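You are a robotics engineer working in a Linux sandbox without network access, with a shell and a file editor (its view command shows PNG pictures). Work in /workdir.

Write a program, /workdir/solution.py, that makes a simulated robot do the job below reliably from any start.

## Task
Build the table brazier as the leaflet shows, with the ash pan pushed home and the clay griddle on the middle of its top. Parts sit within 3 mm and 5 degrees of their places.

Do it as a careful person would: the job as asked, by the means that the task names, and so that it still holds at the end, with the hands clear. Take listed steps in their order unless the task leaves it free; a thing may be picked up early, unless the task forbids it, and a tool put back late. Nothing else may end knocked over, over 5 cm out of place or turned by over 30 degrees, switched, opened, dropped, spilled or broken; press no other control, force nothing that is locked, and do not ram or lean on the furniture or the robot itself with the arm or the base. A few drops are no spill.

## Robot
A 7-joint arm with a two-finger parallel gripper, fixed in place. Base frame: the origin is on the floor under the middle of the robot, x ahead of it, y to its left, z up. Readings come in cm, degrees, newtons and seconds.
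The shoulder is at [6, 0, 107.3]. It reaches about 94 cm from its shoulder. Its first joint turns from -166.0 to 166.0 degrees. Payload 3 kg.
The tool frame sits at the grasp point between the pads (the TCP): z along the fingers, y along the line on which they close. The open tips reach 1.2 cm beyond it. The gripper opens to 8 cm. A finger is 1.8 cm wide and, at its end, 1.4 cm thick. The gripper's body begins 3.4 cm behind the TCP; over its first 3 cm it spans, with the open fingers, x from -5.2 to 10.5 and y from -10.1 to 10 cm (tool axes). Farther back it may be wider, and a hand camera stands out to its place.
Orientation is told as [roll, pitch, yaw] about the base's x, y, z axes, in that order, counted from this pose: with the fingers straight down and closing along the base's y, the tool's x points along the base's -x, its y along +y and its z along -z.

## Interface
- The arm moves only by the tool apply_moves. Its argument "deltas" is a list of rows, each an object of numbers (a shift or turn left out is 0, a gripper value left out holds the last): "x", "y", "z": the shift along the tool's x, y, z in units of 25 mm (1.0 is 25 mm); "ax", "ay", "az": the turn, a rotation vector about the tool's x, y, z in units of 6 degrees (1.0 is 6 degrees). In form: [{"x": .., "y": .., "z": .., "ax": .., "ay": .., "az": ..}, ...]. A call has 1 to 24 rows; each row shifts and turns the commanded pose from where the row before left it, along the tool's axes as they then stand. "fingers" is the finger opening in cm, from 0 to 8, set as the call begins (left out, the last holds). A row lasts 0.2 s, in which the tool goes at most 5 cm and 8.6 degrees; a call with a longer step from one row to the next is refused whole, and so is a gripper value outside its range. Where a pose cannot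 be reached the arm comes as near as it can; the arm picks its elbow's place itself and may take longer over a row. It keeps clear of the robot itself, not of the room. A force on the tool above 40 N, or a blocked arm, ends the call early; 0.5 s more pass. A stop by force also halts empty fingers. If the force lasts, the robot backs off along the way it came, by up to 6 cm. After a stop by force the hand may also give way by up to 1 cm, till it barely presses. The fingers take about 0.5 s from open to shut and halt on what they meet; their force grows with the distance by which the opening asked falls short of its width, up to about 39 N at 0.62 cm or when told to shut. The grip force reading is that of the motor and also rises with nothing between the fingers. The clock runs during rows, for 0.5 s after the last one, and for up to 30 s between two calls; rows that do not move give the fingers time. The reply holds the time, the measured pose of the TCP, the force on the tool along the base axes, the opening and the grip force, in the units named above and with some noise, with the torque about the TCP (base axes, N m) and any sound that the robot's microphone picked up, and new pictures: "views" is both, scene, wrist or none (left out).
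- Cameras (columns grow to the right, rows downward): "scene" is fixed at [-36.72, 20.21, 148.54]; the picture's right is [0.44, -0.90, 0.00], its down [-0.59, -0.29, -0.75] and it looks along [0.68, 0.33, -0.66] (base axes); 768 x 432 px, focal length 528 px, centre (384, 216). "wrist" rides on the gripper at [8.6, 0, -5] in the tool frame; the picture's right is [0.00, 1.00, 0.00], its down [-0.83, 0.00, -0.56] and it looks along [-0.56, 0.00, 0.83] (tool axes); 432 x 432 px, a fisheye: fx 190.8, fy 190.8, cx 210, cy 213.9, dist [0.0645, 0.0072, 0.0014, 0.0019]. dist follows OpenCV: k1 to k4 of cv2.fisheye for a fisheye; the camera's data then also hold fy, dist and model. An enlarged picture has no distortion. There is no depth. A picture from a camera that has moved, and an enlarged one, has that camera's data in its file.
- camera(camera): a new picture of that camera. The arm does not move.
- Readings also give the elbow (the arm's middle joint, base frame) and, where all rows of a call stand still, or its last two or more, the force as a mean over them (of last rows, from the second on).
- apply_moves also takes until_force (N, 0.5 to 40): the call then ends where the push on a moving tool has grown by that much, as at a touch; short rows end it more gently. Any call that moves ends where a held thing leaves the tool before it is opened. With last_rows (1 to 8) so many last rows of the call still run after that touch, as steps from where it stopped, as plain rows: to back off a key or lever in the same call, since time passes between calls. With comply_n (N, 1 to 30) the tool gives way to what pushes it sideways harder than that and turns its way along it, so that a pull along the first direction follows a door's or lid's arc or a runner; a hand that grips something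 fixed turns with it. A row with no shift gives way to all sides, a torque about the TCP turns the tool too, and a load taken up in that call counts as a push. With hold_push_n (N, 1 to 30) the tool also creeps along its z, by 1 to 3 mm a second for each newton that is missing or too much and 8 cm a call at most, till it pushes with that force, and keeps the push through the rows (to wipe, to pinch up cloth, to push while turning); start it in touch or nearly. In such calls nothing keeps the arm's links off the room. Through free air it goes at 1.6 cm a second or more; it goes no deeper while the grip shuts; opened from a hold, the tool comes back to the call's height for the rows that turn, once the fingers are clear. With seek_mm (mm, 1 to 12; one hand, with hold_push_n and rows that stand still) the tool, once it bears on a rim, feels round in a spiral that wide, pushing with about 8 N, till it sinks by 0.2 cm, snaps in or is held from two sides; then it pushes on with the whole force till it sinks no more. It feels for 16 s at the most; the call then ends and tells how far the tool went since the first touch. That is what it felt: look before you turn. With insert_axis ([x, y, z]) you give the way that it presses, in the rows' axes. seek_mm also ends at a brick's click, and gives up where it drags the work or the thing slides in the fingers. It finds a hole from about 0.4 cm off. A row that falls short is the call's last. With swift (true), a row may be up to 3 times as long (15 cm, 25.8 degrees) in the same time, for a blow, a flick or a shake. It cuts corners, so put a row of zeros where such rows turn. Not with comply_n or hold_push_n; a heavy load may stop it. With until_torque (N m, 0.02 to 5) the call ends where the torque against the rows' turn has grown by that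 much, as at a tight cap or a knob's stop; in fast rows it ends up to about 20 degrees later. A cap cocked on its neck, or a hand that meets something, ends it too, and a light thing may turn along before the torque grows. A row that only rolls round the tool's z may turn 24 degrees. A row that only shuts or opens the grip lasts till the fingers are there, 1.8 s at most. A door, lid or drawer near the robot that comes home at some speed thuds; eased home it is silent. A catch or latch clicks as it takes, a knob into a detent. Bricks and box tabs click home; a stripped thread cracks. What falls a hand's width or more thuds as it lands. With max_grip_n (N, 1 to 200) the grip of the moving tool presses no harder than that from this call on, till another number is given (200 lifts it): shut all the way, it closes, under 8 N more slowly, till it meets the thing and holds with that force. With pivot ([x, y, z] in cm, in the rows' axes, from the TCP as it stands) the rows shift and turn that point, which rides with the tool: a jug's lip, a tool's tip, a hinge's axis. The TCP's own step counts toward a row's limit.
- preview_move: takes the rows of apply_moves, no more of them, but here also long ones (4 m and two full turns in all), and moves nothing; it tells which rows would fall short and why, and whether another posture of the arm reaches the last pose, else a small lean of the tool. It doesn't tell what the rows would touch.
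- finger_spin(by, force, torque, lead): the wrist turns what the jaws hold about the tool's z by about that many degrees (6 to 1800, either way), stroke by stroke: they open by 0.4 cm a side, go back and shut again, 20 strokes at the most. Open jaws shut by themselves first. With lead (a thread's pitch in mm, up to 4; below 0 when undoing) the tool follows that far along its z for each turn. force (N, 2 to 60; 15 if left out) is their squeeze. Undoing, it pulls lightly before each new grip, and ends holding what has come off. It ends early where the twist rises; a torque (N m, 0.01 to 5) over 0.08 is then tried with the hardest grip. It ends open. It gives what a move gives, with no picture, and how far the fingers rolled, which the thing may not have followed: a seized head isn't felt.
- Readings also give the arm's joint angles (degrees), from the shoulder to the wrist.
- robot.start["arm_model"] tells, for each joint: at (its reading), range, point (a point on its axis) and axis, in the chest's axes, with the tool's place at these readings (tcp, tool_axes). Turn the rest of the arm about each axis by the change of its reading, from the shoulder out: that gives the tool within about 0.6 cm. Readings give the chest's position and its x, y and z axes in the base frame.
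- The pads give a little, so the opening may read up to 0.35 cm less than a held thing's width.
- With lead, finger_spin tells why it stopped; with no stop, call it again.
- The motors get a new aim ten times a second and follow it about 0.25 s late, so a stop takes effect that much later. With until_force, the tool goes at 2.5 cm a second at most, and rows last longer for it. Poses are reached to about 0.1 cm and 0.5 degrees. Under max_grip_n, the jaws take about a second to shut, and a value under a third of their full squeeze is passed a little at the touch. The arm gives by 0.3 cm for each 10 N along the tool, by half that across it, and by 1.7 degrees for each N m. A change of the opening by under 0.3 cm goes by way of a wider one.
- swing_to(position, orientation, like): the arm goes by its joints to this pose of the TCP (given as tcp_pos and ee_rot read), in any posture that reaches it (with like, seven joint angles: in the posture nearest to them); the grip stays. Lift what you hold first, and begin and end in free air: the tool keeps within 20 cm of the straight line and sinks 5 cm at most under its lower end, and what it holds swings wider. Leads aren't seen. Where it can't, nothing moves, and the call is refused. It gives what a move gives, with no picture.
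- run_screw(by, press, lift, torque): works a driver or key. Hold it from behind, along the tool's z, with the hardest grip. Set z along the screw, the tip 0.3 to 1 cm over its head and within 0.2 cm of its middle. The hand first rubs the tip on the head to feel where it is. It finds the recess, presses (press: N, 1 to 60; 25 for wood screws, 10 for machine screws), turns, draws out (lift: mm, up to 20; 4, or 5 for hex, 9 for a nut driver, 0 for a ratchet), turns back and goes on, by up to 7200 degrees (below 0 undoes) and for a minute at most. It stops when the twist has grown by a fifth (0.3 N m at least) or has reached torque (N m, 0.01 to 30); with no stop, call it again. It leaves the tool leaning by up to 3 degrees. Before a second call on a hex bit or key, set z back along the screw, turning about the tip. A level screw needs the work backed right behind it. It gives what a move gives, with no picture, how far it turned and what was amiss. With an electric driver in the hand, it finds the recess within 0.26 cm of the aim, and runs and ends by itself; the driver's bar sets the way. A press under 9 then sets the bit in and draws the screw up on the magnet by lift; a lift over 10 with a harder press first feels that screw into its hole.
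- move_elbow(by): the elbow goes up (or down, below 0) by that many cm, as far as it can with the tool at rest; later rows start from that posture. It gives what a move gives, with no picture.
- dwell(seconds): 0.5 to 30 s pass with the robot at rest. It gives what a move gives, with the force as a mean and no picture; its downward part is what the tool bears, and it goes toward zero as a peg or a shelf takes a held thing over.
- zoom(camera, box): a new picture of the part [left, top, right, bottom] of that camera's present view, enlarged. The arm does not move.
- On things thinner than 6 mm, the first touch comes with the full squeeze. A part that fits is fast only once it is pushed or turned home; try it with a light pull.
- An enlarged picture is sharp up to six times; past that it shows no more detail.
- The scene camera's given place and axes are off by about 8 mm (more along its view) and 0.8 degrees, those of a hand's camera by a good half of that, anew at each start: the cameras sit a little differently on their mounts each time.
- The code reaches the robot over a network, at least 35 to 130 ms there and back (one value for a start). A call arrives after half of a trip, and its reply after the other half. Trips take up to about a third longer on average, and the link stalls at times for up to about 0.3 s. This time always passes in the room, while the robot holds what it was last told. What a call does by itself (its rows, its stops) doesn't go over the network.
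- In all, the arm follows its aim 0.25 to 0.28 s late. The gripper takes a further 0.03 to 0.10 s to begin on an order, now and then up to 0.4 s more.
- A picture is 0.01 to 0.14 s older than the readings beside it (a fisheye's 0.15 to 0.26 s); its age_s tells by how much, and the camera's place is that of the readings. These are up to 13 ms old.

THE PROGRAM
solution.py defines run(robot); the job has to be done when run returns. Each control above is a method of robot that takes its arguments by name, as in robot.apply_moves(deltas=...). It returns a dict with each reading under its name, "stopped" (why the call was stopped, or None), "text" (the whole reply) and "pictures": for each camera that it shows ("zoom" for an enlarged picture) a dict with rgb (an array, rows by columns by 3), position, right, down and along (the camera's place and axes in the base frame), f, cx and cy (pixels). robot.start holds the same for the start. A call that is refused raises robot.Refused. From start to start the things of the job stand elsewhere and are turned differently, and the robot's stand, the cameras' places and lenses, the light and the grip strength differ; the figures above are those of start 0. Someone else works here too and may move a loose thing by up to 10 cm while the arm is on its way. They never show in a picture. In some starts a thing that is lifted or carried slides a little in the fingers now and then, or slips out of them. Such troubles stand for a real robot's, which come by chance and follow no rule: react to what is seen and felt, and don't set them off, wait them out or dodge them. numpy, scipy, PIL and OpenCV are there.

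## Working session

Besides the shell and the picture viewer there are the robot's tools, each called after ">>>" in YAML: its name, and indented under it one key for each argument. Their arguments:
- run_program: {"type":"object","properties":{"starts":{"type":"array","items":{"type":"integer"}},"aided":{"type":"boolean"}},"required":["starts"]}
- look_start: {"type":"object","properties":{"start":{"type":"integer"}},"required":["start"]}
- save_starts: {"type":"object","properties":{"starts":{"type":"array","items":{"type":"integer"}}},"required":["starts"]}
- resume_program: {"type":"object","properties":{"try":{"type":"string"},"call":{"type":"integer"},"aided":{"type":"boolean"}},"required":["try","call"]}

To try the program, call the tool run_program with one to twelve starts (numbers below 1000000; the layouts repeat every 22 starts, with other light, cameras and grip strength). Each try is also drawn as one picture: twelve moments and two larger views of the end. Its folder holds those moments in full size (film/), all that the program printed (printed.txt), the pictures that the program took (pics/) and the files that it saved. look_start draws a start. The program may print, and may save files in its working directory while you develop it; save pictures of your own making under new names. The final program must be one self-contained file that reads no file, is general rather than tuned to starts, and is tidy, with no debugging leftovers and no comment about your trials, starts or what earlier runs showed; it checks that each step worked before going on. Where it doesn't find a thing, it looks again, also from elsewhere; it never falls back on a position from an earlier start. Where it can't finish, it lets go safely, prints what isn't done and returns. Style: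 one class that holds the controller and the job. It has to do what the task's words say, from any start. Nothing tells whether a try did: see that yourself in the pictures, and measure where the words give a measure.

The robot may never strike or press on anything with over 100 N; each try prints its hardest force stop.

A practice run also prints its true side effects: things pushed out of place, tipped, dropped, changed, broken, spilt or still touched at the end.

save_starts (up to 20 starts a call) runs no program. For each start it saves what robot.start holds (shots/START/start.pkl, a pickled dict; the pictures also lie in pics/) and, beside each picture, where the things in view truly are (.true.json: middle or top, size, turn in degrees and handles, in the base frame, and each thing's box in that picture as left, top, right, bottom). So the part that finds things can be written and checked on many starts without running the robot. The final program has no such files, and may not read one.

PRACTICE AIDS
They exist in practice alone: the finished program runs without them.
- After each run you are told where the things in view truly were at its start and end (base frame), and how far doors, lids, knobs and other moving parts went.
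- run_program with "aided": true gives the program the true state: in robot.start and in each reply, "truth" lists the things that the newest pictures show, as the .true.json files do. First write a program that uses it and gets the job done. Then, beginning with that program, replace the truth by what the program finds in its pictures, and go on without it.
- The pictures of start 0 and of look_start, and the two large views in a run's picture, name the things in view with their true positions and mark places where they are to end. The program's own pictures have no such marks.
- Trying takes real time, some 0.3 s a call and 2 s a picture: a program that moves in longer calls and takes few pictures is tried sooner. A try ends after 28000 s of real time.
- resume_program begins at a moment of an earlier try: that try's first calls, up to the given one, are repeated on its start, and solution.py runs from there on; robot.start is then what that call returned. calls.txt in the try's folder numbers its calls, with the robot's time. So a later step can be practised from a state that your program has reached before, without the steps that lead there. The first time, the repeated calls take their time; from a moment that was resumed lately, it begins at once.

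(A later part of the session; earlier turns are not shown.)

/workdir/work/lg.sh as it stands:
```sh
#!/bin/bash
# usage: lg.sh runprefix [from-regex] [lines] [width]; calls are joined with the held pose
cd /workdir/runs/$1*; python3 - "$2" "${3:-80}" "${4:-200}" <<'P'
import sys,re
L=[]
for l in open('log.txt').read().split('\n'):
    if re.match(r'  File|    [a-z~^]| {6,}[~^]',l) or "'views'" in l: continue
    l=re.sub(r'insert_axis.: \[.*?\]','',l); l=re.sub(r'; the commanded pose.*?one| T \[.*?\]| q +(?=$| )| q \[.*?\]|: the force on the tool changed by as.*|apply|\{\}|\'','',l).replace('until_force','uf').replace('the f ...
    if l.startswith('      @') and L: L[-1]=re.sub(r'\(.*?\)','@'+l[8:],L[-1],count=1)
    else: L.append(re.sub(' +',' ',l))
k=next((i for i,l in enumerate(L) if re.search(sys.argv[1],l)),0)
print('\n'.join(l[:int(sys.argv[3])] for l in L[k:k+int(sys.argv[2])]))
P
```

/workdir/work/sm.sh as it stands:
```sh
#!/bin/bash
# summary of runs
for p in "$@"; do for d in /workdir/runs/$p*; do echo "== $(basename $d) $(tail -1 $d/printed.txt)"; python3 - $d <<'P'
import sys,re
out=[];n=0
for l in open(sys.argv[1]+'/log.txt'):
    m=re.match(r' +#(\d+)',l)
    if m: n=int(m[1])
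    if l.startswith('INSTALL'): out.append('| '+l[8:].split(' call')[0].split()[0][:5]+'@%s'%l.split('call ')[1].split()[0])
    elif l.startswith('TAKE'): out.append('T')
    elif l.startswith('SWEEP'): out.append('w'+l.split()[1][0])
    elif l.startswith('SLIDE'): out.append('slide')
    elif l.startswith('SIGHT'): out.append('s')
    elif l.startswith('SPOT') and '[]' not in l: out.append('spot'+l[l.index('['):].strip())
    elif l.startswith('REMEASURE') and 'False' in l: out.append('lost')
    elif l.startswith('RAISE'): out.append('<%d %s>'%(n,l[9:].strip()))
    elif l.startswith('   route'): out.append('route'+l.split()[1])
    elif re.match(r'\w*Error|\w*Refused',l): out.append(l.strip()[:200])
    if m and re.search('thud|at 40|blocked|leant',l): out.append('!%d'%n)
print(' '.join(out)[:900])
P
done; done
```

```bash
cd /workdir/work && ./sm.sh 084 2>&1 | head -40; ./lg.sh 084_start576 '' 70 200; ls ../runs/084_start576 | head -30
```

```text
== 084_start570 calls 306 t 655.3 real 922 cpu 147
| pierc@20 T s | handl@45 T s s wF s wT | handl@96 slide T s s wT | draug@152 T s | ash@177 T s s route-0.7 | grate@211 slide T s s | pot@250 T s s | gridd@277 T s s
== 084_start571 calls 305 t 665.8 real 942 cpu 145
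| pierc@20 T s | handl@47 T route-0.2 s | handl@77 slide T s s wT | draug@125 T s | ash@150 T s s | grate@184 slide T s <209 travel the grate slipped out of the fingers> T s s | pot@239 T <248 take the fingers did not get the pot frame> T s s | gridd@280 T s s
== 084_start572 calls 348 t 731.3 real 951 cpu 142
| pierc@20 T s | handl@46 T s wT | handl@73 slide T s s | draug@129 T s wT | ash@163 T s s route-0.7 route-0.7 | grate@201 slide T s s | pot@250 T s s | gridd@278 T s <292 travel the griddle slipped out of the fingers> T s <315 travel the griddle slipped out of the fingers> T s s
== 084_start573 calls 292 t 601.2 real 855 cpu 124
| pierc@20 T s | handl@48 T s | handl@76 slide T s s wT | draug@130 T s | ash@158 T s s | grate@195 slide T s s | pot@236 T s s | gridd@265 T s s
== 084_start574 calls 315 t 613.6 real 853 cpu 116
| pierc@20 T s wT | handl@56 T s wT | handl@83 slide T s s wT | draug@131 T s | ash@157 T s T s s | grate@210 slide T s s | pot@251 T s s s | gridd@286 T s s
== 084_start575 calls 316 t 666.8 real 896 cpu 131
| pierc@20 T s | handl@47 T s wT | handl@75 slide slide T s s | draug@132 T s wT | ash@160 T s s | grate@195 slide T s s | pot@238 T <249 glide the pot frame slipped out of the fingers> T s s s | gridd@291 T s s
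== 084_start576 calls 151 t 561.4 real 1016 cpu 300
spot['griddle', 'draught wall', 'handle wall', 'pierced wall', 'rack', 'grate', 'ash pan'] spot['griddle', 'draught wall', 'handle wall', 'pierced wall', 'rack', 'grate', 'ash pan'] spot['griddle', 'draught wall', 'handle wall', 'pierced wall', 'rack', 'grate', 'ash pan'] | pierc@28 spot['griddle', 'draught wall', 'handle wall', 'pierced wall', 'rack', 'grate', 'ash pan'] spot['griddle', 'draught wall', 'handle wall', 'pierced wall', 'rack', 'grate', 'ash pan'] spot['griddle', 'draught wall', 'handle wall', 'pierced wall', 'rack', 'grate', 'ash pan'] <42 choose the pierced wall is nowhere to be seen> spot['griddle', 'draught wall', 'handle wall', 'pierced wall', 'rack', 'grate', 'ash pan'] spot['griddle', 'draught wall', 'handle wall', 'pierced wall', 'rack', 'grate'] spot['griddle', 'draught wall', 'handle wall', 'pierced wall', 'rack', 'grate'] <69 choose the pierced wall is nowhere to
== 084_start577 calls 275 t 566.0 real 796 cpu 104
| pierc@21 T s | handl@46 T s wT | handl@74 T s s wT | draug@108 T s wT | ash@139 T s s | grate@173 slide T s s | pot@210 T s s | gridd@243 T s s
== 084_start578 calls 362 t 711.4 real 954 cpu 136
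| pierc@20 T s wF s wT | handl@64 T route-0.2 s s wT T s | handl@128 T s s wT | draug@181 T s wT | ash@214 T s s | grate@255 slide slide T s s | pot@311 T s s | gridd@335 T s s
== 084_start579 calls 300 t 553.8 real 810 cpu 108
| pierc@20 T s | handl@47 T s | handl@74 slide T s s | draug@116 T s wT | ash@158 T s s | grate@204 T s s | pot@235 T s s s | gridd@273 T s s
== 084_start580 calls 191 t 474.2 real 735 cpu 156
| pierc@20 T s | handl@47 T <57 take the handle wall slipped out of the fingers> slide lost T <85 take the handle wall slipped out of the fingers> lost T <103 take the handle wall slipped out of the fingers> slide lost T !133 <133 take the handle wall slipped out of the fingers> lost slide lost T <167 take something came up with the handle wall> lost T <190 take the handle wall slipped out of the fingers>
== 084_start581 calls 286 t 589.6 real 838 cpu 121
| pierc@20 T s | handl@46 T s wT | handl@74 T s s wT s wT | draug@128 T s | ash@159 T s s | grate@194 slide T s s | pot@233 T s s | gridd@260 T s s
 #1 t3.1 12 {fingers: 8.0} (18.36 48.34 112.37 | 0.0 0.0 75.9) F [0.0, -0.1, 0.5] w 8.0 0.1 
 #3 t8.3 11 (-1.05 -1.64 22.67 | 0.2 -2.8 61.1) F [0.4, 0.0, -0.1] w 8.0 0.2 
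 #6 t12.2 12 (4.32 -1.65 21.20 | 0.2 20.0 -18.6) F [0.0, 0.3, 0.6] w 8.0 0.1 
 #9 t14.9 6 (-7.48 2.52 23.93 | -0.4 -17.2 -19.0) F [0.6, 0.0, -0.5] w 8.0 0.0
 #12 t18.9 12 (0.36 1.78 22.76 | 0.3 -3.0 -98.8) F [0.2, -0.4, 0.3] w 8.0 0.1 
CAL (23.46 45.56 74.03 | 0.0 -0.0 89.9) lens (-0.30 0.01 1.17 | -0.0 -0.0 0.0) table (0.00 -11.89 -0.00 | -0.0 0.0 0.4)
 #15 t23.7 7 (19.92 2.08 22.49 | -0.4 10.4 -58.1) F [0.8, -0.1, -0.2] w 8.0 0.0 
 #17 t26.7 8 (23.84 8.76 25.10 | -0.1 -5.2 -6.7) F [-0.1, -0.8, 0.9] w 8.0 0.1 
 #19 t29.6 7 (17.33 2.25 23.30 | 0.0 3.2 33.3) F [0.1, -0.4, -1.2] w 8.0 0.3 
SPOT d001_spot missing [griddle, draught wall, handle wall, pierced wall, rack, grate, ash pan] 
 base 0.63 (0.00 0.00 0.00 | 0.0 0.0 0.0) 
 leaflet 0.00 (2.98 20.25 0.36 | 60.6 0.1 -0.0) 
 pot frame 0.94 (11.97 22.44 -0.01 | -0.0 0.0 -90.0) 
 handle wall 0.94 (8.46 -8.54 2.44 | 105.4 -0.5 101.7)
 #21 t52.3 11 (-20.73 3.24 24.52 | 0.4 10.0 -29.2) F [0.4, -0.3, 0.1] w 8.0 0.1 
 #23 t56.2 12 (18.21 10.73 21.95 | -0.1 0.1 15.2) F [-1.4, 0.2, 0.4] w 8.0 0.0 
SPOT d002_spot missing [griddle, draught wall, handle wall, pierced wall, rack, grate, ash pan] 
 base 0.63 (0.00 0.00 0.00 | 0.0 0.0 0.0) 
 leaflet 0.00 (2.98 20.25 0.36 | 60.6 0.1 -0.0) 
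 pot frame 0.94 (11.97 22.44 -0.01 | -0.0 0.0 -90.0) 
 handle wall 0.94 (8.46 -8.54 2.44 | 105.4 -0.5 101.7)
 #25 t75.3 12 (0.26 11.22 19.69 | -0.0 10.1 -66.9) F [0.0, 0.4, 0.2] w 8.0 0.1 
 #27 t78.2 7 (19.72 0.44 19.21 | -0.2 -5.1 -87.9) F [-0.3, -0.5, -0.1] w 8.0 0.1 
SPOT d003_spot missing [griddle, draught wall, handle wall, pierced wall, rack, grate, ash pan] 
 base 0.63 (0.00 0.00 0.00 | 0.0 0.0 0.0) 
 leaflet 0.00 (2.98 20.25 0.36 | 60.6 0.1 -0.0) 
 pot frame 0.94 (11.97 22.44 -0.01 | -0.0 0.0 -90.0) 
 handle wall 0.94 (8.46 -8.54 2.44 | 105.4 -0.5 101.7)
INSTALL pierced wall call 28 cpu 52
ROUND call 28
 #29 t93.2 6 (19.89 2.07 22.51 | -0.1 10.1 -58.3) F [0.1, -0.1, 0.2] w 8.0 0.1
 #31 t96.3 8 (24.06 8.95 25.18 | -0.0 -5.1 -6.7) F [0.1, 0.6, -0.5] w 8.0 0.0 
 #33 t99.2 7 (17.13 2.15 23.30 | -0.1 3.0 33.5) F [-0.4, -0.1, 0.7] w 8.0 0.1 
SPOT d004_spot missing [griddle, draught wall, handle wall, pierced wall, rack, grate, ash pan] 
 base 0.63 (0.00 0.00 0.00 | 0.0 0.0 0.0) 
 leaflet 0.00 (2.98 20.25 0.36 | 60.6 0.1 -0.0) 
 pot frame 0.94 (11.97 22.44 -0.01 | -0.0 0.0 -90.0) 
 handle wall 0.94 (8.46 -8.54 2.44 | 105.4 -0.5 101.7)
 #35 t110.5 11 (-20.69 3.27 24.60 | -0.1 9.9 -29.5) F [-0.3, 0.0, -0.3] w 8.0 0.0 
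 #37 t114.5 12 (17.87 10.71 21.96 | 0.1 0.0 15.6) F [0.8, 0.7, 0.6] w 8.0 0.0 
SPOT d005_spot missing [griddle, draught wall, handle wall, pierced wall, rack, grate, ash pan] 
 base 0.63 (0.00 0.00 0.00 | 0.0 0.0 0.0) 
 leaflet 0.00 (2.98 20.25 0.36 | 60.6 0.1 -0.0) 
 pot frame 0.94 (11.97 22.44 -0.01 | -0.0 0.0 -90.0) 
 handle wall 0.94 (8.46 -8.54 2.44 | 105.4 -0.5 101.7)
 #39 t127.1 12 (0.32 11.37 19.73 | 0.1 10.1 -67.2) F [0.6, 0.3, -0.1] w 8.0 0.0 
 #41 t130.1 7 (19.84 0.72 19.25 | -0.0 -5.1 -87.9) F [1.1, -0.1, -0.1] w 8.0 0.1 
SPOT d006_spot missing [griddle, draught wall, handle wall, pierced wall, rack, grate, ash pan] 
 base 0.63 (0.00 0.00 0.00 | 0.0 0.0 0.0) 
 leaflet 0.00 (2.98 20.25 0.36 | 60.6 0.1 -0.0) 
 pot frame 0.94 (11.97 22.44 -0.01 | -0.0 0.0 -90.0) 
 handle wall 0.94 (8.46 -8.54 2.44 | 105.4 -0.5 101.7)
RAISE in choose the pierced wall is nowhere to be seen
PRINT the pierced wall is nowhere to be seen
 #43 t143.3 5 {uf: 10, fingers: 8.0} (19.78 0.46 23.15 | -0.0 -5.1 -87.9) F [0.8, -0.3, -0.3] w 8.0 0.0
AGAIN call 43
 #44 t146.2 11 (4.25 5.63 23.16 | -0.0 19.9 -13.4) F [-0.3, -0.3, -0.3] w 8.0 0.0 
 #46 t149.8 11 (-0.79 10.48 23.27 | -0.1 -4.8 -83.5) F [-0.2, 0.7, -0.3] w 8.0 0.0 
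 #48 t155.1 19 (-2.08 3.17 23.18 | 0.1 -4.8 56.7) F [-0.4, -0.6, -1.0] w 8.0 0.1 
 BASE (-0.03 -0.01 -0.02 | -0.0 0.0 -0.2) 0.69/1502
 #50 t168.0 10 (-9.86 8.87 29.61 | 0.3 -10.2 -13.0) F [0.9, 0.0, 1.2] w 8.0 0.0 
 #52 t172.9 17 (0.68 3.94 29.30 | 0.4 5.0 106.7) F [0.2, -0.1, 0.0] w 8.0 0.1 
 #54 t176.9 13 (0.80 6.85 33.26 | 0.0 14.7 16.9) F [0.2, 0.5, -0.4] w 8.0 0.1 
 BASE (0.02 -0.01 -0.01 | 0.0 0.0 -0.0) 0.70/2996
REMEASURE pot frame True (11.86 22.47 0.02 | -0.0 0.0 -89.7) change (0.03 -0.05 -0.00 | -0.0 0.0 0.1) d007_re_pot_frame
REMEASURE handle wall True (8.54 -8.54 2.46 | 105.9 -0.7 102.0) change (-0.05 -0.01 0.04 | 0.5 0.2 0.2) d008_re_handle_wall
FOUND d009_again
ROUND call 55
 #56 t195.6 11 (19.75 2.01 22.54 | -0.0 10.0 -58.4) F [-0.6, -0.9, 0.3] w 8.0 0.1 
 #58 t198.7 8 (24.09 8.73 25.09 | -0.1 -4.7 -6.8) F [0.7, 0.3, -0.7] w 8.0 0.1 
calls.txt
d001_spot.jpg
d001_spot.pkl
d002_spot.jpg
d002_spot.pkl
d003_spot.jpg
d003_spot.pkl
d004_spot.jpg
d004_spot.pkl
d005_spot.jpg
d005_spot.pkl
d006_spot.jpg
d006_spot.pkl
d007_re_pot_frame.jpg
d007_re_pot_frame.pkl
d008_re_handle_wall.jpg
d008_re_handle_wall.pkl
d009_again.jpg
d009_again.pkl
d010_spot.jpg
d010_spot.pkl
d011_spot.jpg
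d011_spot.pkl
d012_spot.jpg
d012_spot.pkl
d013_re_pot_frame.jpg
d013_re_pot_frame.pkl
d014_re_handle_wall.jpg
d014_re_handle_wall.pkl
d015_again.jpg
```

View /workdir/runs/084_start576/film.png

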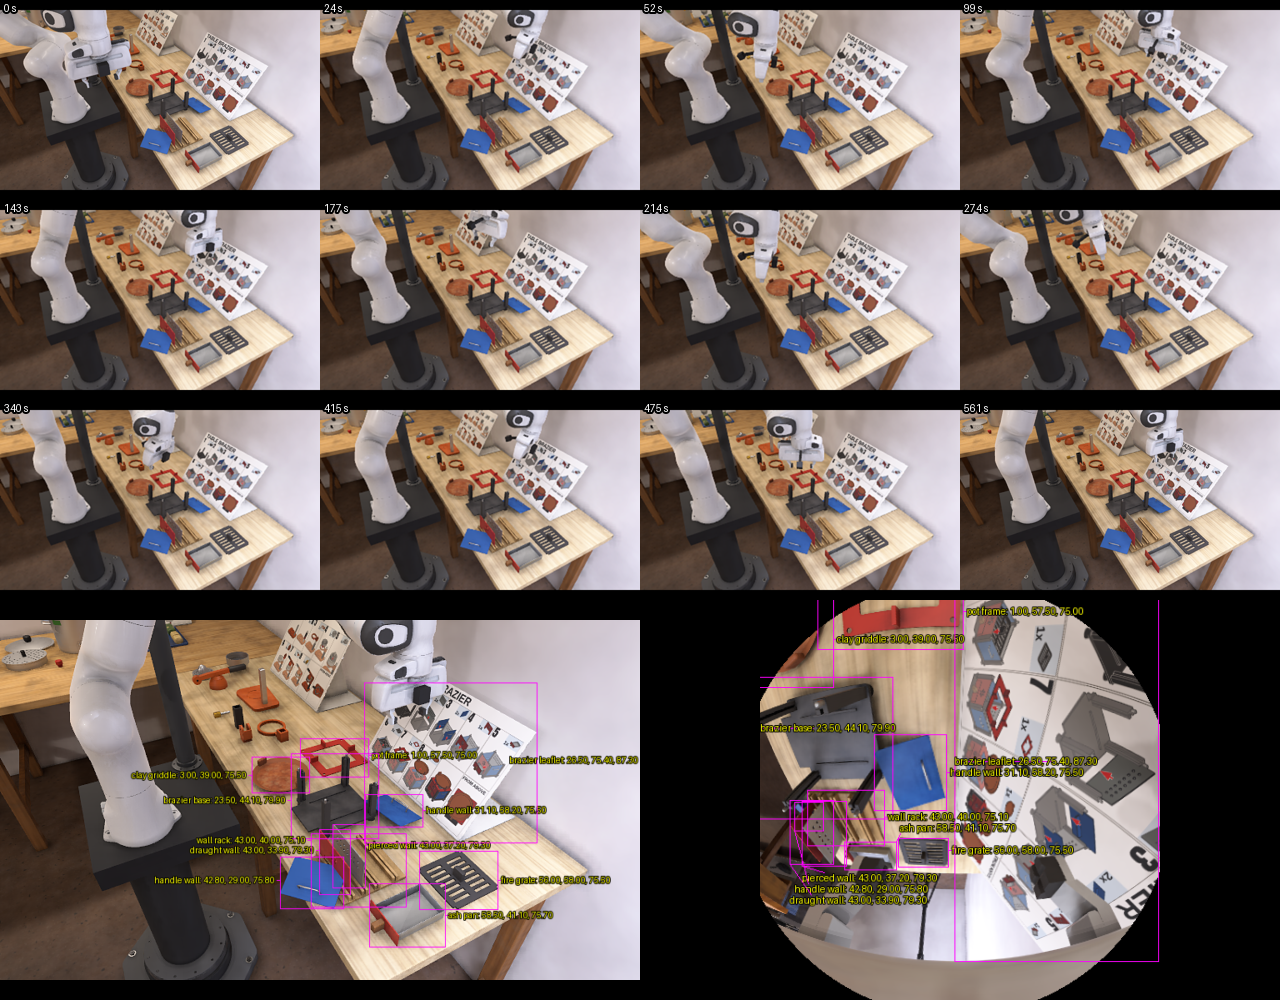

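```bash
cd /workdir/src && wc -l * && cat f_find.py
```

```text
    76 a_head.py
    69 b_shape.py
   119 c_parts.py
   320 d_vision.py
   111 e_arm.py
   281 f_find.py
   288 g_plan.py
   209 h_move.py
   262 i_look.py
   131 j_plan.py
   242 k_handle.py
   126 l_job.py
  2234 total


# ---------------------------------------------------------------- finding the parts

ROUGH, FINE = (1.5, 1.1, 0.8, 0.6, 0.4, 0.3, 0.2), (0.5, 0.4, 0.3, 0.2, 0.15, 0.1, 0.07, 0.05)
FLAT, IN_SLOT, PROPPED = (3, 3, 0.01, 0, 0, 20), (3, 2, 0.01, 0.4, 0, 10), (3, 3, 1, 10, 8, 20)
BUILT_IN, ANYHOW = (0.3, 0.3, 0.3, 1.5, 1.5, 3), (2, 2, 2, 15, 15, 15)
SLOT = np.array([[(-7.5, -0.8, -0.1), (7.5, 0.8, 1.4)]])
NEXT_SLOTS = [shift(x) for x in (0, -1.5, 1.5)]      # the grate looks much the same one slot on
IN_RACK = shift(z=RACK_FLOOR)
HANDLE_ON_TOP, ON_HANDLE = shift(0, 4.35, 2.43) @ turn(X, 105), shift(0, -7, 0.14) @ turn(X, -75.3)
SURE = {"base": 0.6, "pierced wall": 0.48, "ash pan": 0.33, "pot frame": 0.5, "griddle": 0.5, "grate": 0.5}
RESTS = {"base": [(np.eye(4), 360)], "ash pan": [(shift(y=-4.65), 360)], "grate": [(np.eye(4), 180)],
         "pot frame": [(np.eye(4), 90)], "griddle": [(np.eye(4), 180)], "draught wall": [(IN_RACK, 180)],
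         "handle wall": [(HANDLE_ON_TOP, 360)]}


def thing(kind, pose, fallen=False, placed=False):
    return Record(kind=kind, part=(FALLEN if fallen else SHAPES)[kind], pose=pose, fallen=fallen, placed=placed,
                  lost_at=None)


def become(item, other):
    item.part, item.pose, item.placed, item.fallen = other.part, other.pose, other.placed, other.fallen


def middle(item):
    return carry(item.pose, (item.part.boxes.min((0, 1)) + item.part.boxes.max((0, 1))) / 2)


def points_of(item):
    return carry(item.pose, item.part.points)


def lies(item):
    return item.kind.endswith("wall") and slant(item.pose[:3, 2]) > 30


def lies_flat(item):
    return abs(item.pose[2, 1]) > 0.9


def screens_of(things, *left_out):
    return [(other.pose, other.part.boxes) for other in things if all(other is not item for item in left_out)]


def settled(views, item, reaches, screens):
    """The item as it fits the views best, resting as it does now, with its share of matched outline."""
    result = thing(item.kind, item.pose, item.fallen, item.placed)
    part, freedom, pivot = result.part, FLAT, shift(*middle(item))
    if item.placed or item.fallen:
        freedom = ANYHOW if item.fallen else BUILT_IN
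    elif lies(item):
        freedom, pivot = PROPPED, item.pose @ shift(z=WALL_HEIGHT / 2) @ turn(X, -90)
    elif item.kind.endswith("wall"):
        part, freedom, pivot = cornered(part), IN_SLOT, item.pose
        screens = screens + [(item.pose, SLOT)]
    result.pose, _ = fit(views, part, item.pose, freedom, reaches, screens, pivot)
    share, result.count = support(views, result.part, result.pose, screens)
    tint = tinted(views, result.part, result.pose, screens)
    if item.kind == "pierced wall" and (item.fallen or item.placed):      # it mirrors what is round it
        share, tint = 0.7 * share + 0.3 * support(views, VENTS, result.pose, screens)[0], tint + 0.25
    result.score = share * result.count / (result.count + 15) * ramp(tint, 0, 0.7)
    return result


def convincing(item):
    """The score above which a fit is believed."""
    if item.placed:
        return 0.33
    return 0.58 if item.fallen and item.kind == "pierced wall" else SURE.get(item.kind, 0.42)


def rocked(views, item, screens):
    """The fit of a fallen item, tipped this way and that about its edges till it gets no better."""
    size = np.ptp(item.part.boxes, axis=(0, 1))
    sides = np.eye(3)[np.argsort(size)[1:]]
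    while item.fallen and item.score < 0.75:
        centre = carry(inverse(item.pose), middle(item))
        edges = [(shift(*centre + end * size * across), along)
                 for along, across in (sides, sides[::-1]) for end in (0.5, -0.5)]
        guesses = [item.pose @ edge @ turn(along, angle) @ inverse(edge)
                   for edge, along in edges for angle in (10, -10, 22, -22)]
        best = max((settled(views, thing(item.kind, guess, True), ROUGH[2:] + FINE[4:6], screens) for guess in guesses),
                   key=lambda fitted: fitted.score)
        if best.score < item.score + 0.02:
            break
        item = best
    return item


def in_fingers(views, item, pads, screens):
    """The pose of a held item, which may have turned about the pads or slid between them."""
    edge_on = item.grip.width < 0.5
    part = cornered(item.part) if edge_on else item.part
    down = unit(pads[:3, :3] @ (pads[2, :3] * (-1, 0, -1)))
    near, far = ([view for view in views if view.name == name] for name in ("wrist", "scene"))
    clues = [(near, part, True), (far, item.part, not edge_on)] + [(far, VENTS, False)] * (item.kind == "pierced wall")

    def attempt(guess, reaches, seen=views):
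        pose, _ = fit(seen, part, guess, item.grip.play, reaches, screens, pads)
        away, turned = gap(pose @ inverse(item.pose) @ pads, pads)
        shares, counts = np.transpose([support(group, marks, pose, screens, evenly) for group, marks, evenly in clues])
        change = away / 8 + turned / 50
        doubt = min(change, 0.08) + change / 6 + edge_on * np.clip(turned - 1, 0, 2) / 25
        return np.average(shares, weights=np.minimum(counts, 60) + 1) - doubt / (1 + edge_on * (counts[1] > 60)), pose

    tried = [attempt(item.pose, reaches) for reaches in (FINE, FINE[3:], FINE[5:])]
    if max(score for score, _ in tried) < 0.78:
        moves = list(product((0,), (0,), (0, 3, -3, 6, -6, 10, -10, 15, -15, 22, -22, 30, -30)))
        moves += product((0.7, 1.4, 2.1, 2.8), (0,), (0, 7, -7, 16, -16))
        facing = far if edge_on and support(far, item.part, item.pose, screens)[1] > 60 else []
        if facing:
            moves += product((0, 1.2), (1, -1), (0, 8, -8, 18, -18))
        across, seat = np.cross(down, pads[:3, 1]), inverse(pads) @ item.pose
        guesses = [shift(*slid * down + side * across) @ pads @ turn(Y, angle) @ seat for slid, side, angle in moves]
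        rough = [attempt(guess, (0.8, 0.6, 0.4, 0.3, 0.15, 0.08), facing or views) for guess in guesses]
        rough.sort(key=lambda fitted: -fitted[0])
        tried += [attempt(pose, reaches) for _, pose in rough[:3] for reaches in (FINE, FINE[4:])]
    return max(tried, key=lambda fitted: fitted[0])[1]


def true_up(view, base, screens):
    """Corrects the place of a view's camera by the base, whose pose is known. Tells whether that went well."""
    start, best = view.camera, (0, view.camera)
    for pitch, yaw in sorted(product(np.arange(-2, 2.1, 0.5), repeat=2), key=np.linalg.norm):
        view.camera = start @ turn(X, pitch) @ turn(Y, yaw)
        view.camera = view.camera @ fit([view], base.part, base.pose, np.zeros(6), ROUGH[1:] + FINE[4:], screens,
                                        lens_freedom=(0.5, 0.5, 1, 1, 1, 0.7))[1]
        share, count = support([view], base.part, base.pose, screens)
        if count > 60 and share > best[0]:
            best = share, view.camera
        if best[0] > 0.78:
            break
    share, view.camera = best
    return share > 0.5


def twins(item):
    """Poses in which a part looks nearly as it does in this one."""
    if item.kind == "griddle":
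        moves = [turn(Z, angle) for angle in range(0, 180, 12)]
    elif item.kind == "base":
        moves = QUARTERS
    elif item.kind == "grate":
        moves = [quarter @ slot for quarter in QUARTERS[:2] for slot in NEXT_SLOTS]
    elif item.kind.endswith("wall") and item.fallen:
        moves = [shift(z=WALL_HEIGHT / 2) @ turn(axis, 180) @ shift(z=-WALL_HEIGHT / 2) for axis in (0 * X, X, Y, Z)]
    elif item.kind == "handle wall" and lies(item):
        about = shift(*middle(item))
        return [about @ quarter @ inverse(about) @ item.pose for quarter in QUARTERS]
    elif item.kind == "handle wall":
        moves = QUARTERS[::2]
    elif item.kind == "ash pan":
        moves = [np.eye(4), shift(y=12) @ turn(Z, 180)]
    else:
        moves = QUARTERS[:1]
    return [item.pose @ move for move in moves]


def nearest(views, point, count):
    """The views that show a point best."""
    def remoteness(view):
        local = carry(inverse(view.camera), point)
        shown = in_picture(view, local, project(view, local), 25) and local[1] <= 0.3 * local[2]
        return np.linalg.norm(local) + 100 * (not shown)
    return sorted(views, key=remoteness)[:count]


def overlaps(item, others):
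    """Does the item take up room that another thing has?"""
    blocks = blocks_at(item.pose, item.part.boxes)
    return any(np.linalg.norm(middle(other) - middle(item)) < 1.5
               or clearance(blocks, blocks_at(other.pose, other.part.boxes)) < -0.7
               for other in others if "rack" not in (item.kind, other.kind))


def best_of(views, kind, guesses, others, fallen=False):
    """The best of the fits that begin at these guesses, or None."""
    screens = screens_of(others)

    def ranked(poses, reaches):
        items = [thing(kind, pose, fallen) for pose in poses]
        items = [settled(nearest(views, middle(item), 4), item, reaches, screens) for item in items]
        return sorted((item for item in items if fallen and item.score > 0.72 or not overlaps(item, others)),
                      key=lambda item: -item.score)

    first = ranked(guesses, ROUGH)[:4 if fallen else 2]
    if first and first[0].score < 0.7:
        first += [rocked(nearest(views, middle(item), 4), item, screens) for item in first if fallen]
    second = ranked([pose for item in first for pose in twins(item)], ROUGH[1:] + FINE[4:6])
    return second[0] if second else None


def table_edge(views, base, screens):
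    """The table, found by its front edge, which runs along before the base."""
    part = SHAPES["table"]
    poses = [fit(views, part, base.pose @ turn(Z, yaw) @ shift(y=y), (0, 2, 0, 0, 0, 5), ROUGH + FINE[4:], screens)[0]
             for y in np.arange(-29, -10, 2.5) for yaw in (0, -7, 7)]
    return thing("table", max(poses, key=lambda pose: np.prod(support(views, part, pose, screens))))


def search(views, kind, centre, radius, others):
    """The likeliest part of this kind round a point on the table, or None."""
    wide = [view for view in views if view.dist is not None]
    screens = screens_of([other for other in others if other.kind != "rack"])
    guesses = [pose for rest, period in RESTS.get(kind, ())
               for pose in likely_poses(wide, SHAPES[kind], rest, np.arange(0, period, 10), centre, radius, screens)]
    racked = [other for other in others if other.kind.endswith("wall") and not lies(other) and not other.placed]
    for wall in racked[:1]:
        level = shift(*wall.pose[:3, 3]) @ turn(Z, heading(wall.pose[:3, 0]))
        for half in QUARTERS[::2]:
            if kind == "rack":
                guesses += [level @ half @ shift(0, -slot, -RACK_FLOOR) for slot in RACK_SLOTS]
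            elif kind.endswith("wall"):
                guesses += [level @ shift(y=y) @ half for y in np.arange(-12, 12.1, 1.2) if abs(y) > 2]
    if kind.endswith("wall"):
        guesses += [rack.pose @ shift(0, slot, RACK_FLOOR) @ half for rack in others if rack.kind == "rack"
                    for slot in RACK_SLOTS for half in QUARTERS[::2]]
    if kind == "base":
        guesses += [pose @ turn(Z, angle) for pose in guesses[:3] for angle in range(10, 90, 10)]
    return best_of(views, kind, guesses, others)


def leaning_poses(others):
    """Poses in which a wall stands in the rack or leans on one that does."""
    poses = [rack.pose @ shift(0, slot, RACK_FLOOR) for rack in others if rack.kind == "rack" for slot in RACK_SLOTS]
    for wall in (other for other in others if other.kind.endswith("wall") and not lies(other)):
        for half, foot, away in product(QUARTERS[::2], (0, RACK_TOP - RACK_FLOOR), np.arange(1.5, 8.6, 1)):
            angle = max(np.arctan2(away, WALL_HEIGHT - foot), np.arcsin(away / WALL_HEIGHT))
            poses.append(wall.pose @ half @ shift(0, away + 2 * SHEET, foot) @ turn(X, np.degrees(angle)))
    return poses


def vented_poses(view, count=3):
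    """Poses of the pierced wall that go with the likeliest double rows of spots in a view."""
    grey = view.rgb.mean(-1)
    ring = np.array([np.roll(grey, step, (0, 1)) for step in np.round(circle(0, 0, 3.7, 12)).astype(int)])
    contrast = np.abs(cv2.GaussianBlur(grey, (0, 0), 0.7) - np.median(ring, 0)) - 1.5 * ring.std(0)
    spots = np.argwhere((contrast == cv2.dilate(contrast, np.ones((5, 5)))) & (contrast > 4))[:, ::-1]
    spots = spots[np.linalg.norm(spots - (view.cx, view.cy), axis=1) < 1.05 * view.f]
    if len(spots) < 8:
        return []
    lens = np.array([(view.f, 0, view.cx), (0, view.f, view.cy), (0, 0, 1)])
    rays = cv2.fisheye.undistortPoints(spots[None].astype(float), lens, np.array(view.dist))[0]
    tree = KDTree(rays)
    near = tree.query(rays, 7)[1]
    origin, along, up = np.array([(rays[n[0]], rays[a] - rays[n[0]], rays[b] - rays[n[0]])
                                  for n in near for a in n[1:] for b in n[1:] if a != b]).transpose(1, 0, 2)[:, :, None]
    columns, rows = np.tile(np.arange(-3, 4), 2)[:, None], np.repeat((0, 1), 7)[:, None]
    misses, partners = tree.query(origin + columns * along + rows * up)
    hits = ramp(misses / np.minimum(*np.linalg.norm([along, up], axis=3)), 0.5, 0.1)
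    hits *= np.abs(np.sum(unit(along) * unit(up), 2)) < 0.85
    poses = []
    for n in np.argsort(-hits.sum(1))[:count]:
        if hits[n].sum() > 7:
            _, turns, shifts, _ = cv2.solvePnPGeneric(HOLES[hits[n] > 0], rays[partners[n, hits[n] > 0]],
                                                      np.eye(3), None, flags=cv2.SOLVEPNP_IPPE)
            poses += [view.camera @ nudge(np.r_[offset[:, 0], angles[:, 0]]) for angles, offset in zip(turns, shifts)]
    return [pose @ flip for pose in poses if np.isfinite(pose).all()
            for flip in (np.eye(4), shift(z=12.5) @ turn(X, 180))]


def search_fallen(views, kind, centre, radius, others):
    """The likeliest part of this kind round a point, however it lies there, or None."""
    part = FALLEN[kind]
    tint = GREY if part.tints[0] == METAL else part.tints[0]
    kin = {BLUE: (BLUE,), RED: (RED, CLAY), CLAY: (RED, CLAY)}.get(tint, (ANY, IRON, METAL, PAPER))

    def akin(solid):
        return solid.boxes[np.isin(solid.box_owners, solid.owners[np.isin(solid.tints, kin)])]

    alike = [(other.pose, akin(other.part)) for other in others if other.kind != "rack"]
    wide = [view for view in views if view.dist is not None]
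    guesses = tumbled_poses(wide, part, UPRIGHT if kind.endswith("wall") else np.eye(4), tint, centre, radius,
                            screens_of(others), alike)
    if kind.endswith("wall"):
        guesses += [pose for pose in leaning_poses(others) if np.linalg.norm(pose[:2, 3] - centre[:2]) < radius + 6]
    if kind == "pierced wall":
        guesses += [pose for view in wide for pose in vented_poses(view) if -3 < pose[2, 3] - centre[2] < 25]
    return best_of(views, kind, guesses, others, fallen=True)
```

```bash
cd /workdir/src && cat i_look.py
```

```text
    # ------------------------------------------------------------ looking

    def view_of(self, picture, name):
        seat = shift(*picture["position"])
        seat[:3, :3] = Rotation.from_matrix(np.c_[picture["right"], picture["down"], picture["along"]]).as_matrix()
        if name == "wrist":
            self.bias = inverse(self.reading()) @ seat @ inverse(CAMERA_MOUNT)
        boxes = hand_boxes(self.reply["grip_width"])
        rgb = cv2.GaussianBlur((picture["rgb"] * self.gains[name]).astype(np.float32), (0, 0), 0.7)
        return Record(rgb=rgb, name=name, seat=seat, f=picture["f"], cx=picture["cx"], cy=picture["cy"],
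                      dist=picture.get("dist"), cone=np.cos(np.radians(61)), camera=seat @ self.lenses[name],
                      hand=(self.tool(), np.delete(boxes, [3, 4], 0) if name == "wrist" else boxes))

    def first_view(self, name):
        return self.view_of(self.robot.start["pictures"][name], name)

    def balance(self, view, patch):
        """Takes out a camera's colour cast by a grey patch, whose pose is given."""
        points = carry(inverse(view.camera) @ patch, list(product(np.linspace(-1, 1, 9), np.linspace(-4, 4, 17), [0])))
        logs = np.median(np.log(sample(view.rgb, project(view, points)[None])[0] + 6), 0)
        self.gains[view.name] *= np.exp(np.clip(NEUTRAL - logs + logs[1], -0.15, 0.15))

    def enlarge(self, view, points):
        """An enlargement round these points, as a list of one view or none."""
        local = carry(inverse(view.camera), points)
        pixels = project(view, local)
        pixels = pixels[in_picture(view, local, pixels, 0)]
        if len(pixels) < 2:
            return []
        size = np.array(view.rgb.shape[1::-1])
        half = np.clip(np.ptp(pixels, axis=0).max() / 2 + 10, 36, 160)
        centre = np.clip((pixels.min(0) + pixels.max(0)) / 2, half, size - half)
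        box = [int(value) for value in np.r_[centre - half, centre + half]]
        return [self.view_of(self.robot.zoom(camera=view.name, box=box)["pictures"]["zoom"], view.name)]

    def look(self, *targets):
        """The hand camera's view, and an enlargement of each set of points."""
        self.rest(views="wrist")
        view = self.view_of(self.reply["pictures"]["wrist"], "wrist")
        return [view] + [close for points in targets for close in self.enlarge(view, points)]

    def stance(self, target, distance, azimuth, elevation):
        """The tool pose from which the hand camera sees a point well clear of the fingers."""
        bearing = heading(target - self.arm.points[0]) + azimuth
        return (shift(*target) @ turn(Z, bearing) @ turn(Y, elevation - 65) @ DOWN @ turn(Y, -25)
                @ shift(z=-distance) @ turn(Y, 25) @ shift(*-CAMERA_MOUNT[:3, 3]))

    def look_round(self, target, stances, *targets):
        """Views of a point from those of the stances that the arm can take."""
        views = []
        for stance in stances:
            pose = self.stance(target, *stance)
            if self.ease([[pose]], 8, blocks_of(self.others()))[0] > 0.7:
                self.travel(pose)
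                views += self.look(*targets)
        return views

    def find_base(self):
        scene = self.robot.start["pictures"]["scene"]
        aim = scene["position"] + np.multiply(scene["along"], (TABLE_GUESS - scene["position"][2]) / scene["along"][2])
        first = self.first_view("wrist")
        hand_face = first.seat @ inverse(CAMERA_MOUNT) @ shift(2.3, 0, -5) @ turn(Y, 90)
        self.balance(first, hand_face)
        for swing, radius in ((0, 50), (-25, 55), (25, 45), (-55, 50), (55, 50)):
            self.travel(self.aloft(heading(aim - self.arm.points[0]) + swing, radius), fingers=8.0)
            views = self.look()
            base = search(views, "base", np.r_[self.tool()[:2, 3], TABLE_GUESS], 28, [])
            if base and base.score > SURE["base"]:
                return base, views
        raise RuntimeError("the base is nowhere to be seen")

    def calibrate(self):
        """Measures the base, and with it how the cameras sit. Gives the views that it took."""
        self.base, views = self.find_base()
        base = self.base
        for view in views[0], self.first_view("scene"):
            self.balance(view, base.pose @ shift(z=FLOOR))
        leaflet = thing("leaflet", base.pose @ LEAFLET)
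        self.things = [base, leaflet]
        stances = ((23, 80, 62), (22, 0, 85), (26, 0, 48), (23, -80, 62))
        views += self.look_round(carry(base.pose, (0, 0, 7)), stances, points_of(base))
        base.pose, lens = fit(views[1:], base.part, base.pose, (2, 2, 2, 0, 0, 10), ROUGH + FINE, [],
                              lens_freedom=(0.5, 0.5, 0.5, 1, 1, 1))
        self.lenses["wrist"] = lens
        for view in views:
            view.camera = view.seat @ lens
        if support(views[1:], base.part, base.pose, [])[0] < SURE["base"]:
            raise RuntimeError("the base could not be measured")
        self.table = table_edge([view for view in views[1:] if view.dist is not None], base, screens_of([base]))
        leaflet.pose, _ = fit(views, leaflet.part, base.pose @ LEAFLET, (2, 2, 0.1, 3, 0.1, 3), (2.5, 2) + ROUGH,
                              screens_of([base]))
        return views

    def missing(self):
        kinds = list(KIT)
        for kind in self.done + [item.kind for item in self.things]:
            if kind in kinds:
                kinds.remove(kind)
        return kinds

    def on_table(self, item):
        return carry(inverse(self.table.pose), middle(item))[1] > -1 and lowest(blocks_of([item])) > self.level() - 1

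    def spot(self, views, centre, radius, strictness):
        """Adds those of the missing parts that the views show."""
        wide = [view for view in views if view.dist is not None]
        for kind in self.missing() if wide else ():
            item = search(wide, kind, centre, radius, self.others())
            if item and item.score > strictness * convincing(item) and self.on_table(item):
                self.things.append(item)

    def survey(self, views):
        """Looks over the table until the whole kit is found."""
        for spots, strictness in zip(SURVEYS, (1, 0.9, 0.7)):
            if self.missing():
                for x, y, *stance in spots:
                    views = views + self.look_round(carry(self.base.pose, (x, y, 0)), [stance])
                self.spot(views, carry(self.base.pose, (10, 3, 0)), 45, strictness)

    def viewpoint(self, item, tried):
        """The stance that shows most of an item, and from a side that was not yet tried."""
        target, points = middle(item), points_of(item)[::7]
        options = [self.stance(target, distance, azimuth, elevation) for distance in (20, 26)
                   for azimuth in range(-90, 91, 30) for elevation in (45, 60, 75)]
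        merits = np.minimum(self.ease([[pose] for pose in options], 8, blocks_of(self.others())), 1.4)
        for n, pose in enumerate(options):
            eye = carry(pose, CAMERA_MOUNT[:3, 3])
            seen = 1 - hidden(points, eye, screens_of(self.others(item))).mean()
            fresh = min([np.linalg.norm(unit(eye - target) - unit(old - target)) for old in tried] + [0.6])
            facing = min(abs(unit(eye - target) @ item.pose[:3, 1]), 0.4) if item.kind.endswith("wall") else 0
            merits[n] += 3 * (seen + fresh + facing) - np.linalg.norm(eye - target) / 20 - 9 * (merits[n] < 0.6)
        return options[int(np.argmax(merits))]

    def remeasure(self, item, views, radius=0):
        """Corrects an item's pose from fresh views, searching this far round it too. Tells whether it was found."""
        others = self.others(item)
        screens, guesses = screens_of(others), [item]
        if item.kind == "grate" and not item.placed:
            guesses += [thing(item.kind, item.pose @ slot, item.fallen) for slot in NEXT_SLOTS[1:]]
        if radius:
            guesses += filter(None, [search(views, item.kind, np.r_[middle(item)[:2], self.level()], radius, others)])
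        fits = [settled(views, guess, ROUGH[2:] + FINE[3:], screens) for guess in guesses]
        fits[0] = rocked(views, fits[0], screens)
        found = max(fits, key=lambda fitted: fitted.score + 0.04 * (fitted is fits[0]))
        if lies(found) and (item.lost_at is not None or found is not fits[0]):      # its two faces look much the same
            flipped = [settled(views, thing(item.kind, pose, True), ROUGH[2:] + FINE[3:], screens)
                       for pose in twins(thing(item.kind, found.pose, True))[1:]]
            found = max([found] + flipped, key=lambda fitted: fitted.score - 0.04 * (fitted is not found))
        latest = settled([view for view in views if np.array_equal(view.seat, views[-1].seat)], found, (), screens)
        faint = 0.4 if item.kind == "pierced wall" and not item.fallen else 0.8
        if found.score < convincing(found) or latest.count > 40 and latest.score < faint * convincing(found):
            return False
        become(item, found)
        return True

    def locate(self, item, place):
        """Looks at an item and corrects its pose. Gives the views.

        What has fallen, or was put on the base and seems out of place, is looked at from a second side.
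        """
        views, tried = [], []
        for _ in range(4):
            before = middle(item)
            self.travel(self.viewpoint(item, tried))
            views += self.look(points_of(item))
            tried.append(views[-1].camera[:3, 3])
            if np.linalg.norm(middle(item) - middle(self.base)) < 22:
                self.follow_base(views)
            if item.fallen and len(tried) < 2:
                continue
            if not self.remeasure(item, views, 0 if item.placed and len(tried) < 2 else 14):
                views = views[-2:]
            elif np.linalg.norm(middle(item) - before) > 4:
                tried = []
            elif len(tried) > 1 or not item.placed or self.offset(item, place) > 1.5 or self.at_home(item, place):
                for other in filter(lies, self.others(item)):
                    if np.linalg.norm(middle(other) - middle(item)) < 15:
                        self.remeasure(other, views)
                item.lost_at, self.mirages = None, []
                return views
        self.dropped = item
        raise RuntimeError(f"the {item.kind} is not where it was")

    def find_again(self):
        """Looks round for the item that has fallen or is lost, however it may lie now, and at what it may have moved.

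        Where an earlier find proved false, the search begins once more at the place where the item was lost.
        """
        item, self.dropped = self.dropped, None
        self.things, views, best = self.others(item), [], None
        if item.lost_at is not None:
            self.mirages.append(middle(item))
        centre = np.r_[middle(item)[:2], self.level()] if item.lost_at is None else item.lost_at
        centre = centre + max(4 - carry(inverse(self.table.pose), centre)[1], 0) * self.table.pose[:3, 1]

        def credit(fitted):
            refuted = sum(np.linalg.norm(middle(fitted) - mirage) < 2 for mirage in self.mirages)
            remote = max(np.linalg.norm(middle(fitted)[:2] - centre[:2]) - 10, 0)
            return fitted.score - 0.05 * fitted.fallen - 0.1 * refuted - remote / 100

        for stances, radius in zip(SEARCH_STANCES, (14, 24)):
            views += self.look_round(centre + 5 * Z, stances)
            if not views:
                continue
            self.follow_base(views)
            others = self.others()
            found = [seek(views, item.kind, centre, radius, others) for seek in (search, search_fallen)]
            for place in (place for kind, place in STEPS[len(self.done):][:2] if kind == item.kind):
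                pose = self.base.pose @ place @ shift(y=-PAN_SHORT * (item.kind == "ash pan"))
                built_in = thing(item.kind, pose, placed=True)
                found.append(settled(views, built_in, ROUGH[1:] + FINE[3:], screens_of(others)))
            found = [find for find in found if find and self.on_table(find) and find.score > convincing(find)]
            best = max(found, key=credit, default=None)
            if best and (credit(best) > convincing(best) + 0.05 or radius > 20):
                best.lost_at = centre
                self.things.append(best)
                break
        for other in self.others(self.base, best) if views else ():
            if np.linalg.norm(middle(other) - centre) < 24 and other.kind in KIT:
                self.remeasure(other, views)

    def from_afar(self, item):
        """The fixed camera's view of an item, trued up on the base, as a list of one view or none."""
        base = self.base
        points = np.r_[points_of(item), points_of(base)]
        views = self.enlarge(self.first_view("scene"), np.r_[points + 2 * Z, points - 2 * Z])
        views = [view for view in views if true_up(view, base, screens_of(self.things, base))]
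        for view in views:
            self.lenses["scene"] = inverse(view.seat) @ view.camera
        return views

    def follow_base(self, views):
        """Corrects the pose of the base, and of all that is built on it."""
        base, screens = self.base, screens_of(self.things, self.base)
        latest = [view for view in views if view.dist is not None][-1:]
        pose, _ = fit(views, base.part, base.pose, (0.3, 0.3, 0.03, 0, 0, 1), ROUGH[3:] + FINE[3:], screens)
        share, count = support(latest, base.part, pose, screens)
        if share < 0.4 and count > 150:
            rough = [fit(latest, base.part, base.pose @ shift(x, y), FLAT, (2.5, 2) + ROUGH + FINE[4:], screens)[0]
                     for x, y in product(np.arange(-9, 10, 3), repeat=2)]
            shares, counts = np.transpose([support(latest, base.part, guess, screens) for guess in rough])
            shares *= counts > max(150, count / 2)
            pose = rough[np.argmax(shares)] if shares.max() > max(share + 0.15, 0.45) else base.pose
        moved = pose @ inverse(base.pose)
        for item in self.things:
            if item.placed or item is base:
                item.pose = moved @ item.pose

    def sight(self, over_base=True):
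        """Measures how the held item sits in the fingers, and the base in the same pictures."""
        item, tool = self.held, self.tool()
        posts = points_of(self.base)[self.base.part.points[:, 2] > POST_TOP - 0.2]
        views = self.look(np.r_[points_of(item), posts]) if over_base else self.look()
        tool = self.tool()
        item.pose = tool @ item.in_hand
        if over_base:
            self.follow_base(views)
            views += self.from_afar(item)
        item.pose = in_fingers(views, item, tool @ shift(z=PAD), screens_of(self.things, item))
        item.in_hand = inverse(tool) @ item.pose
        return views
```

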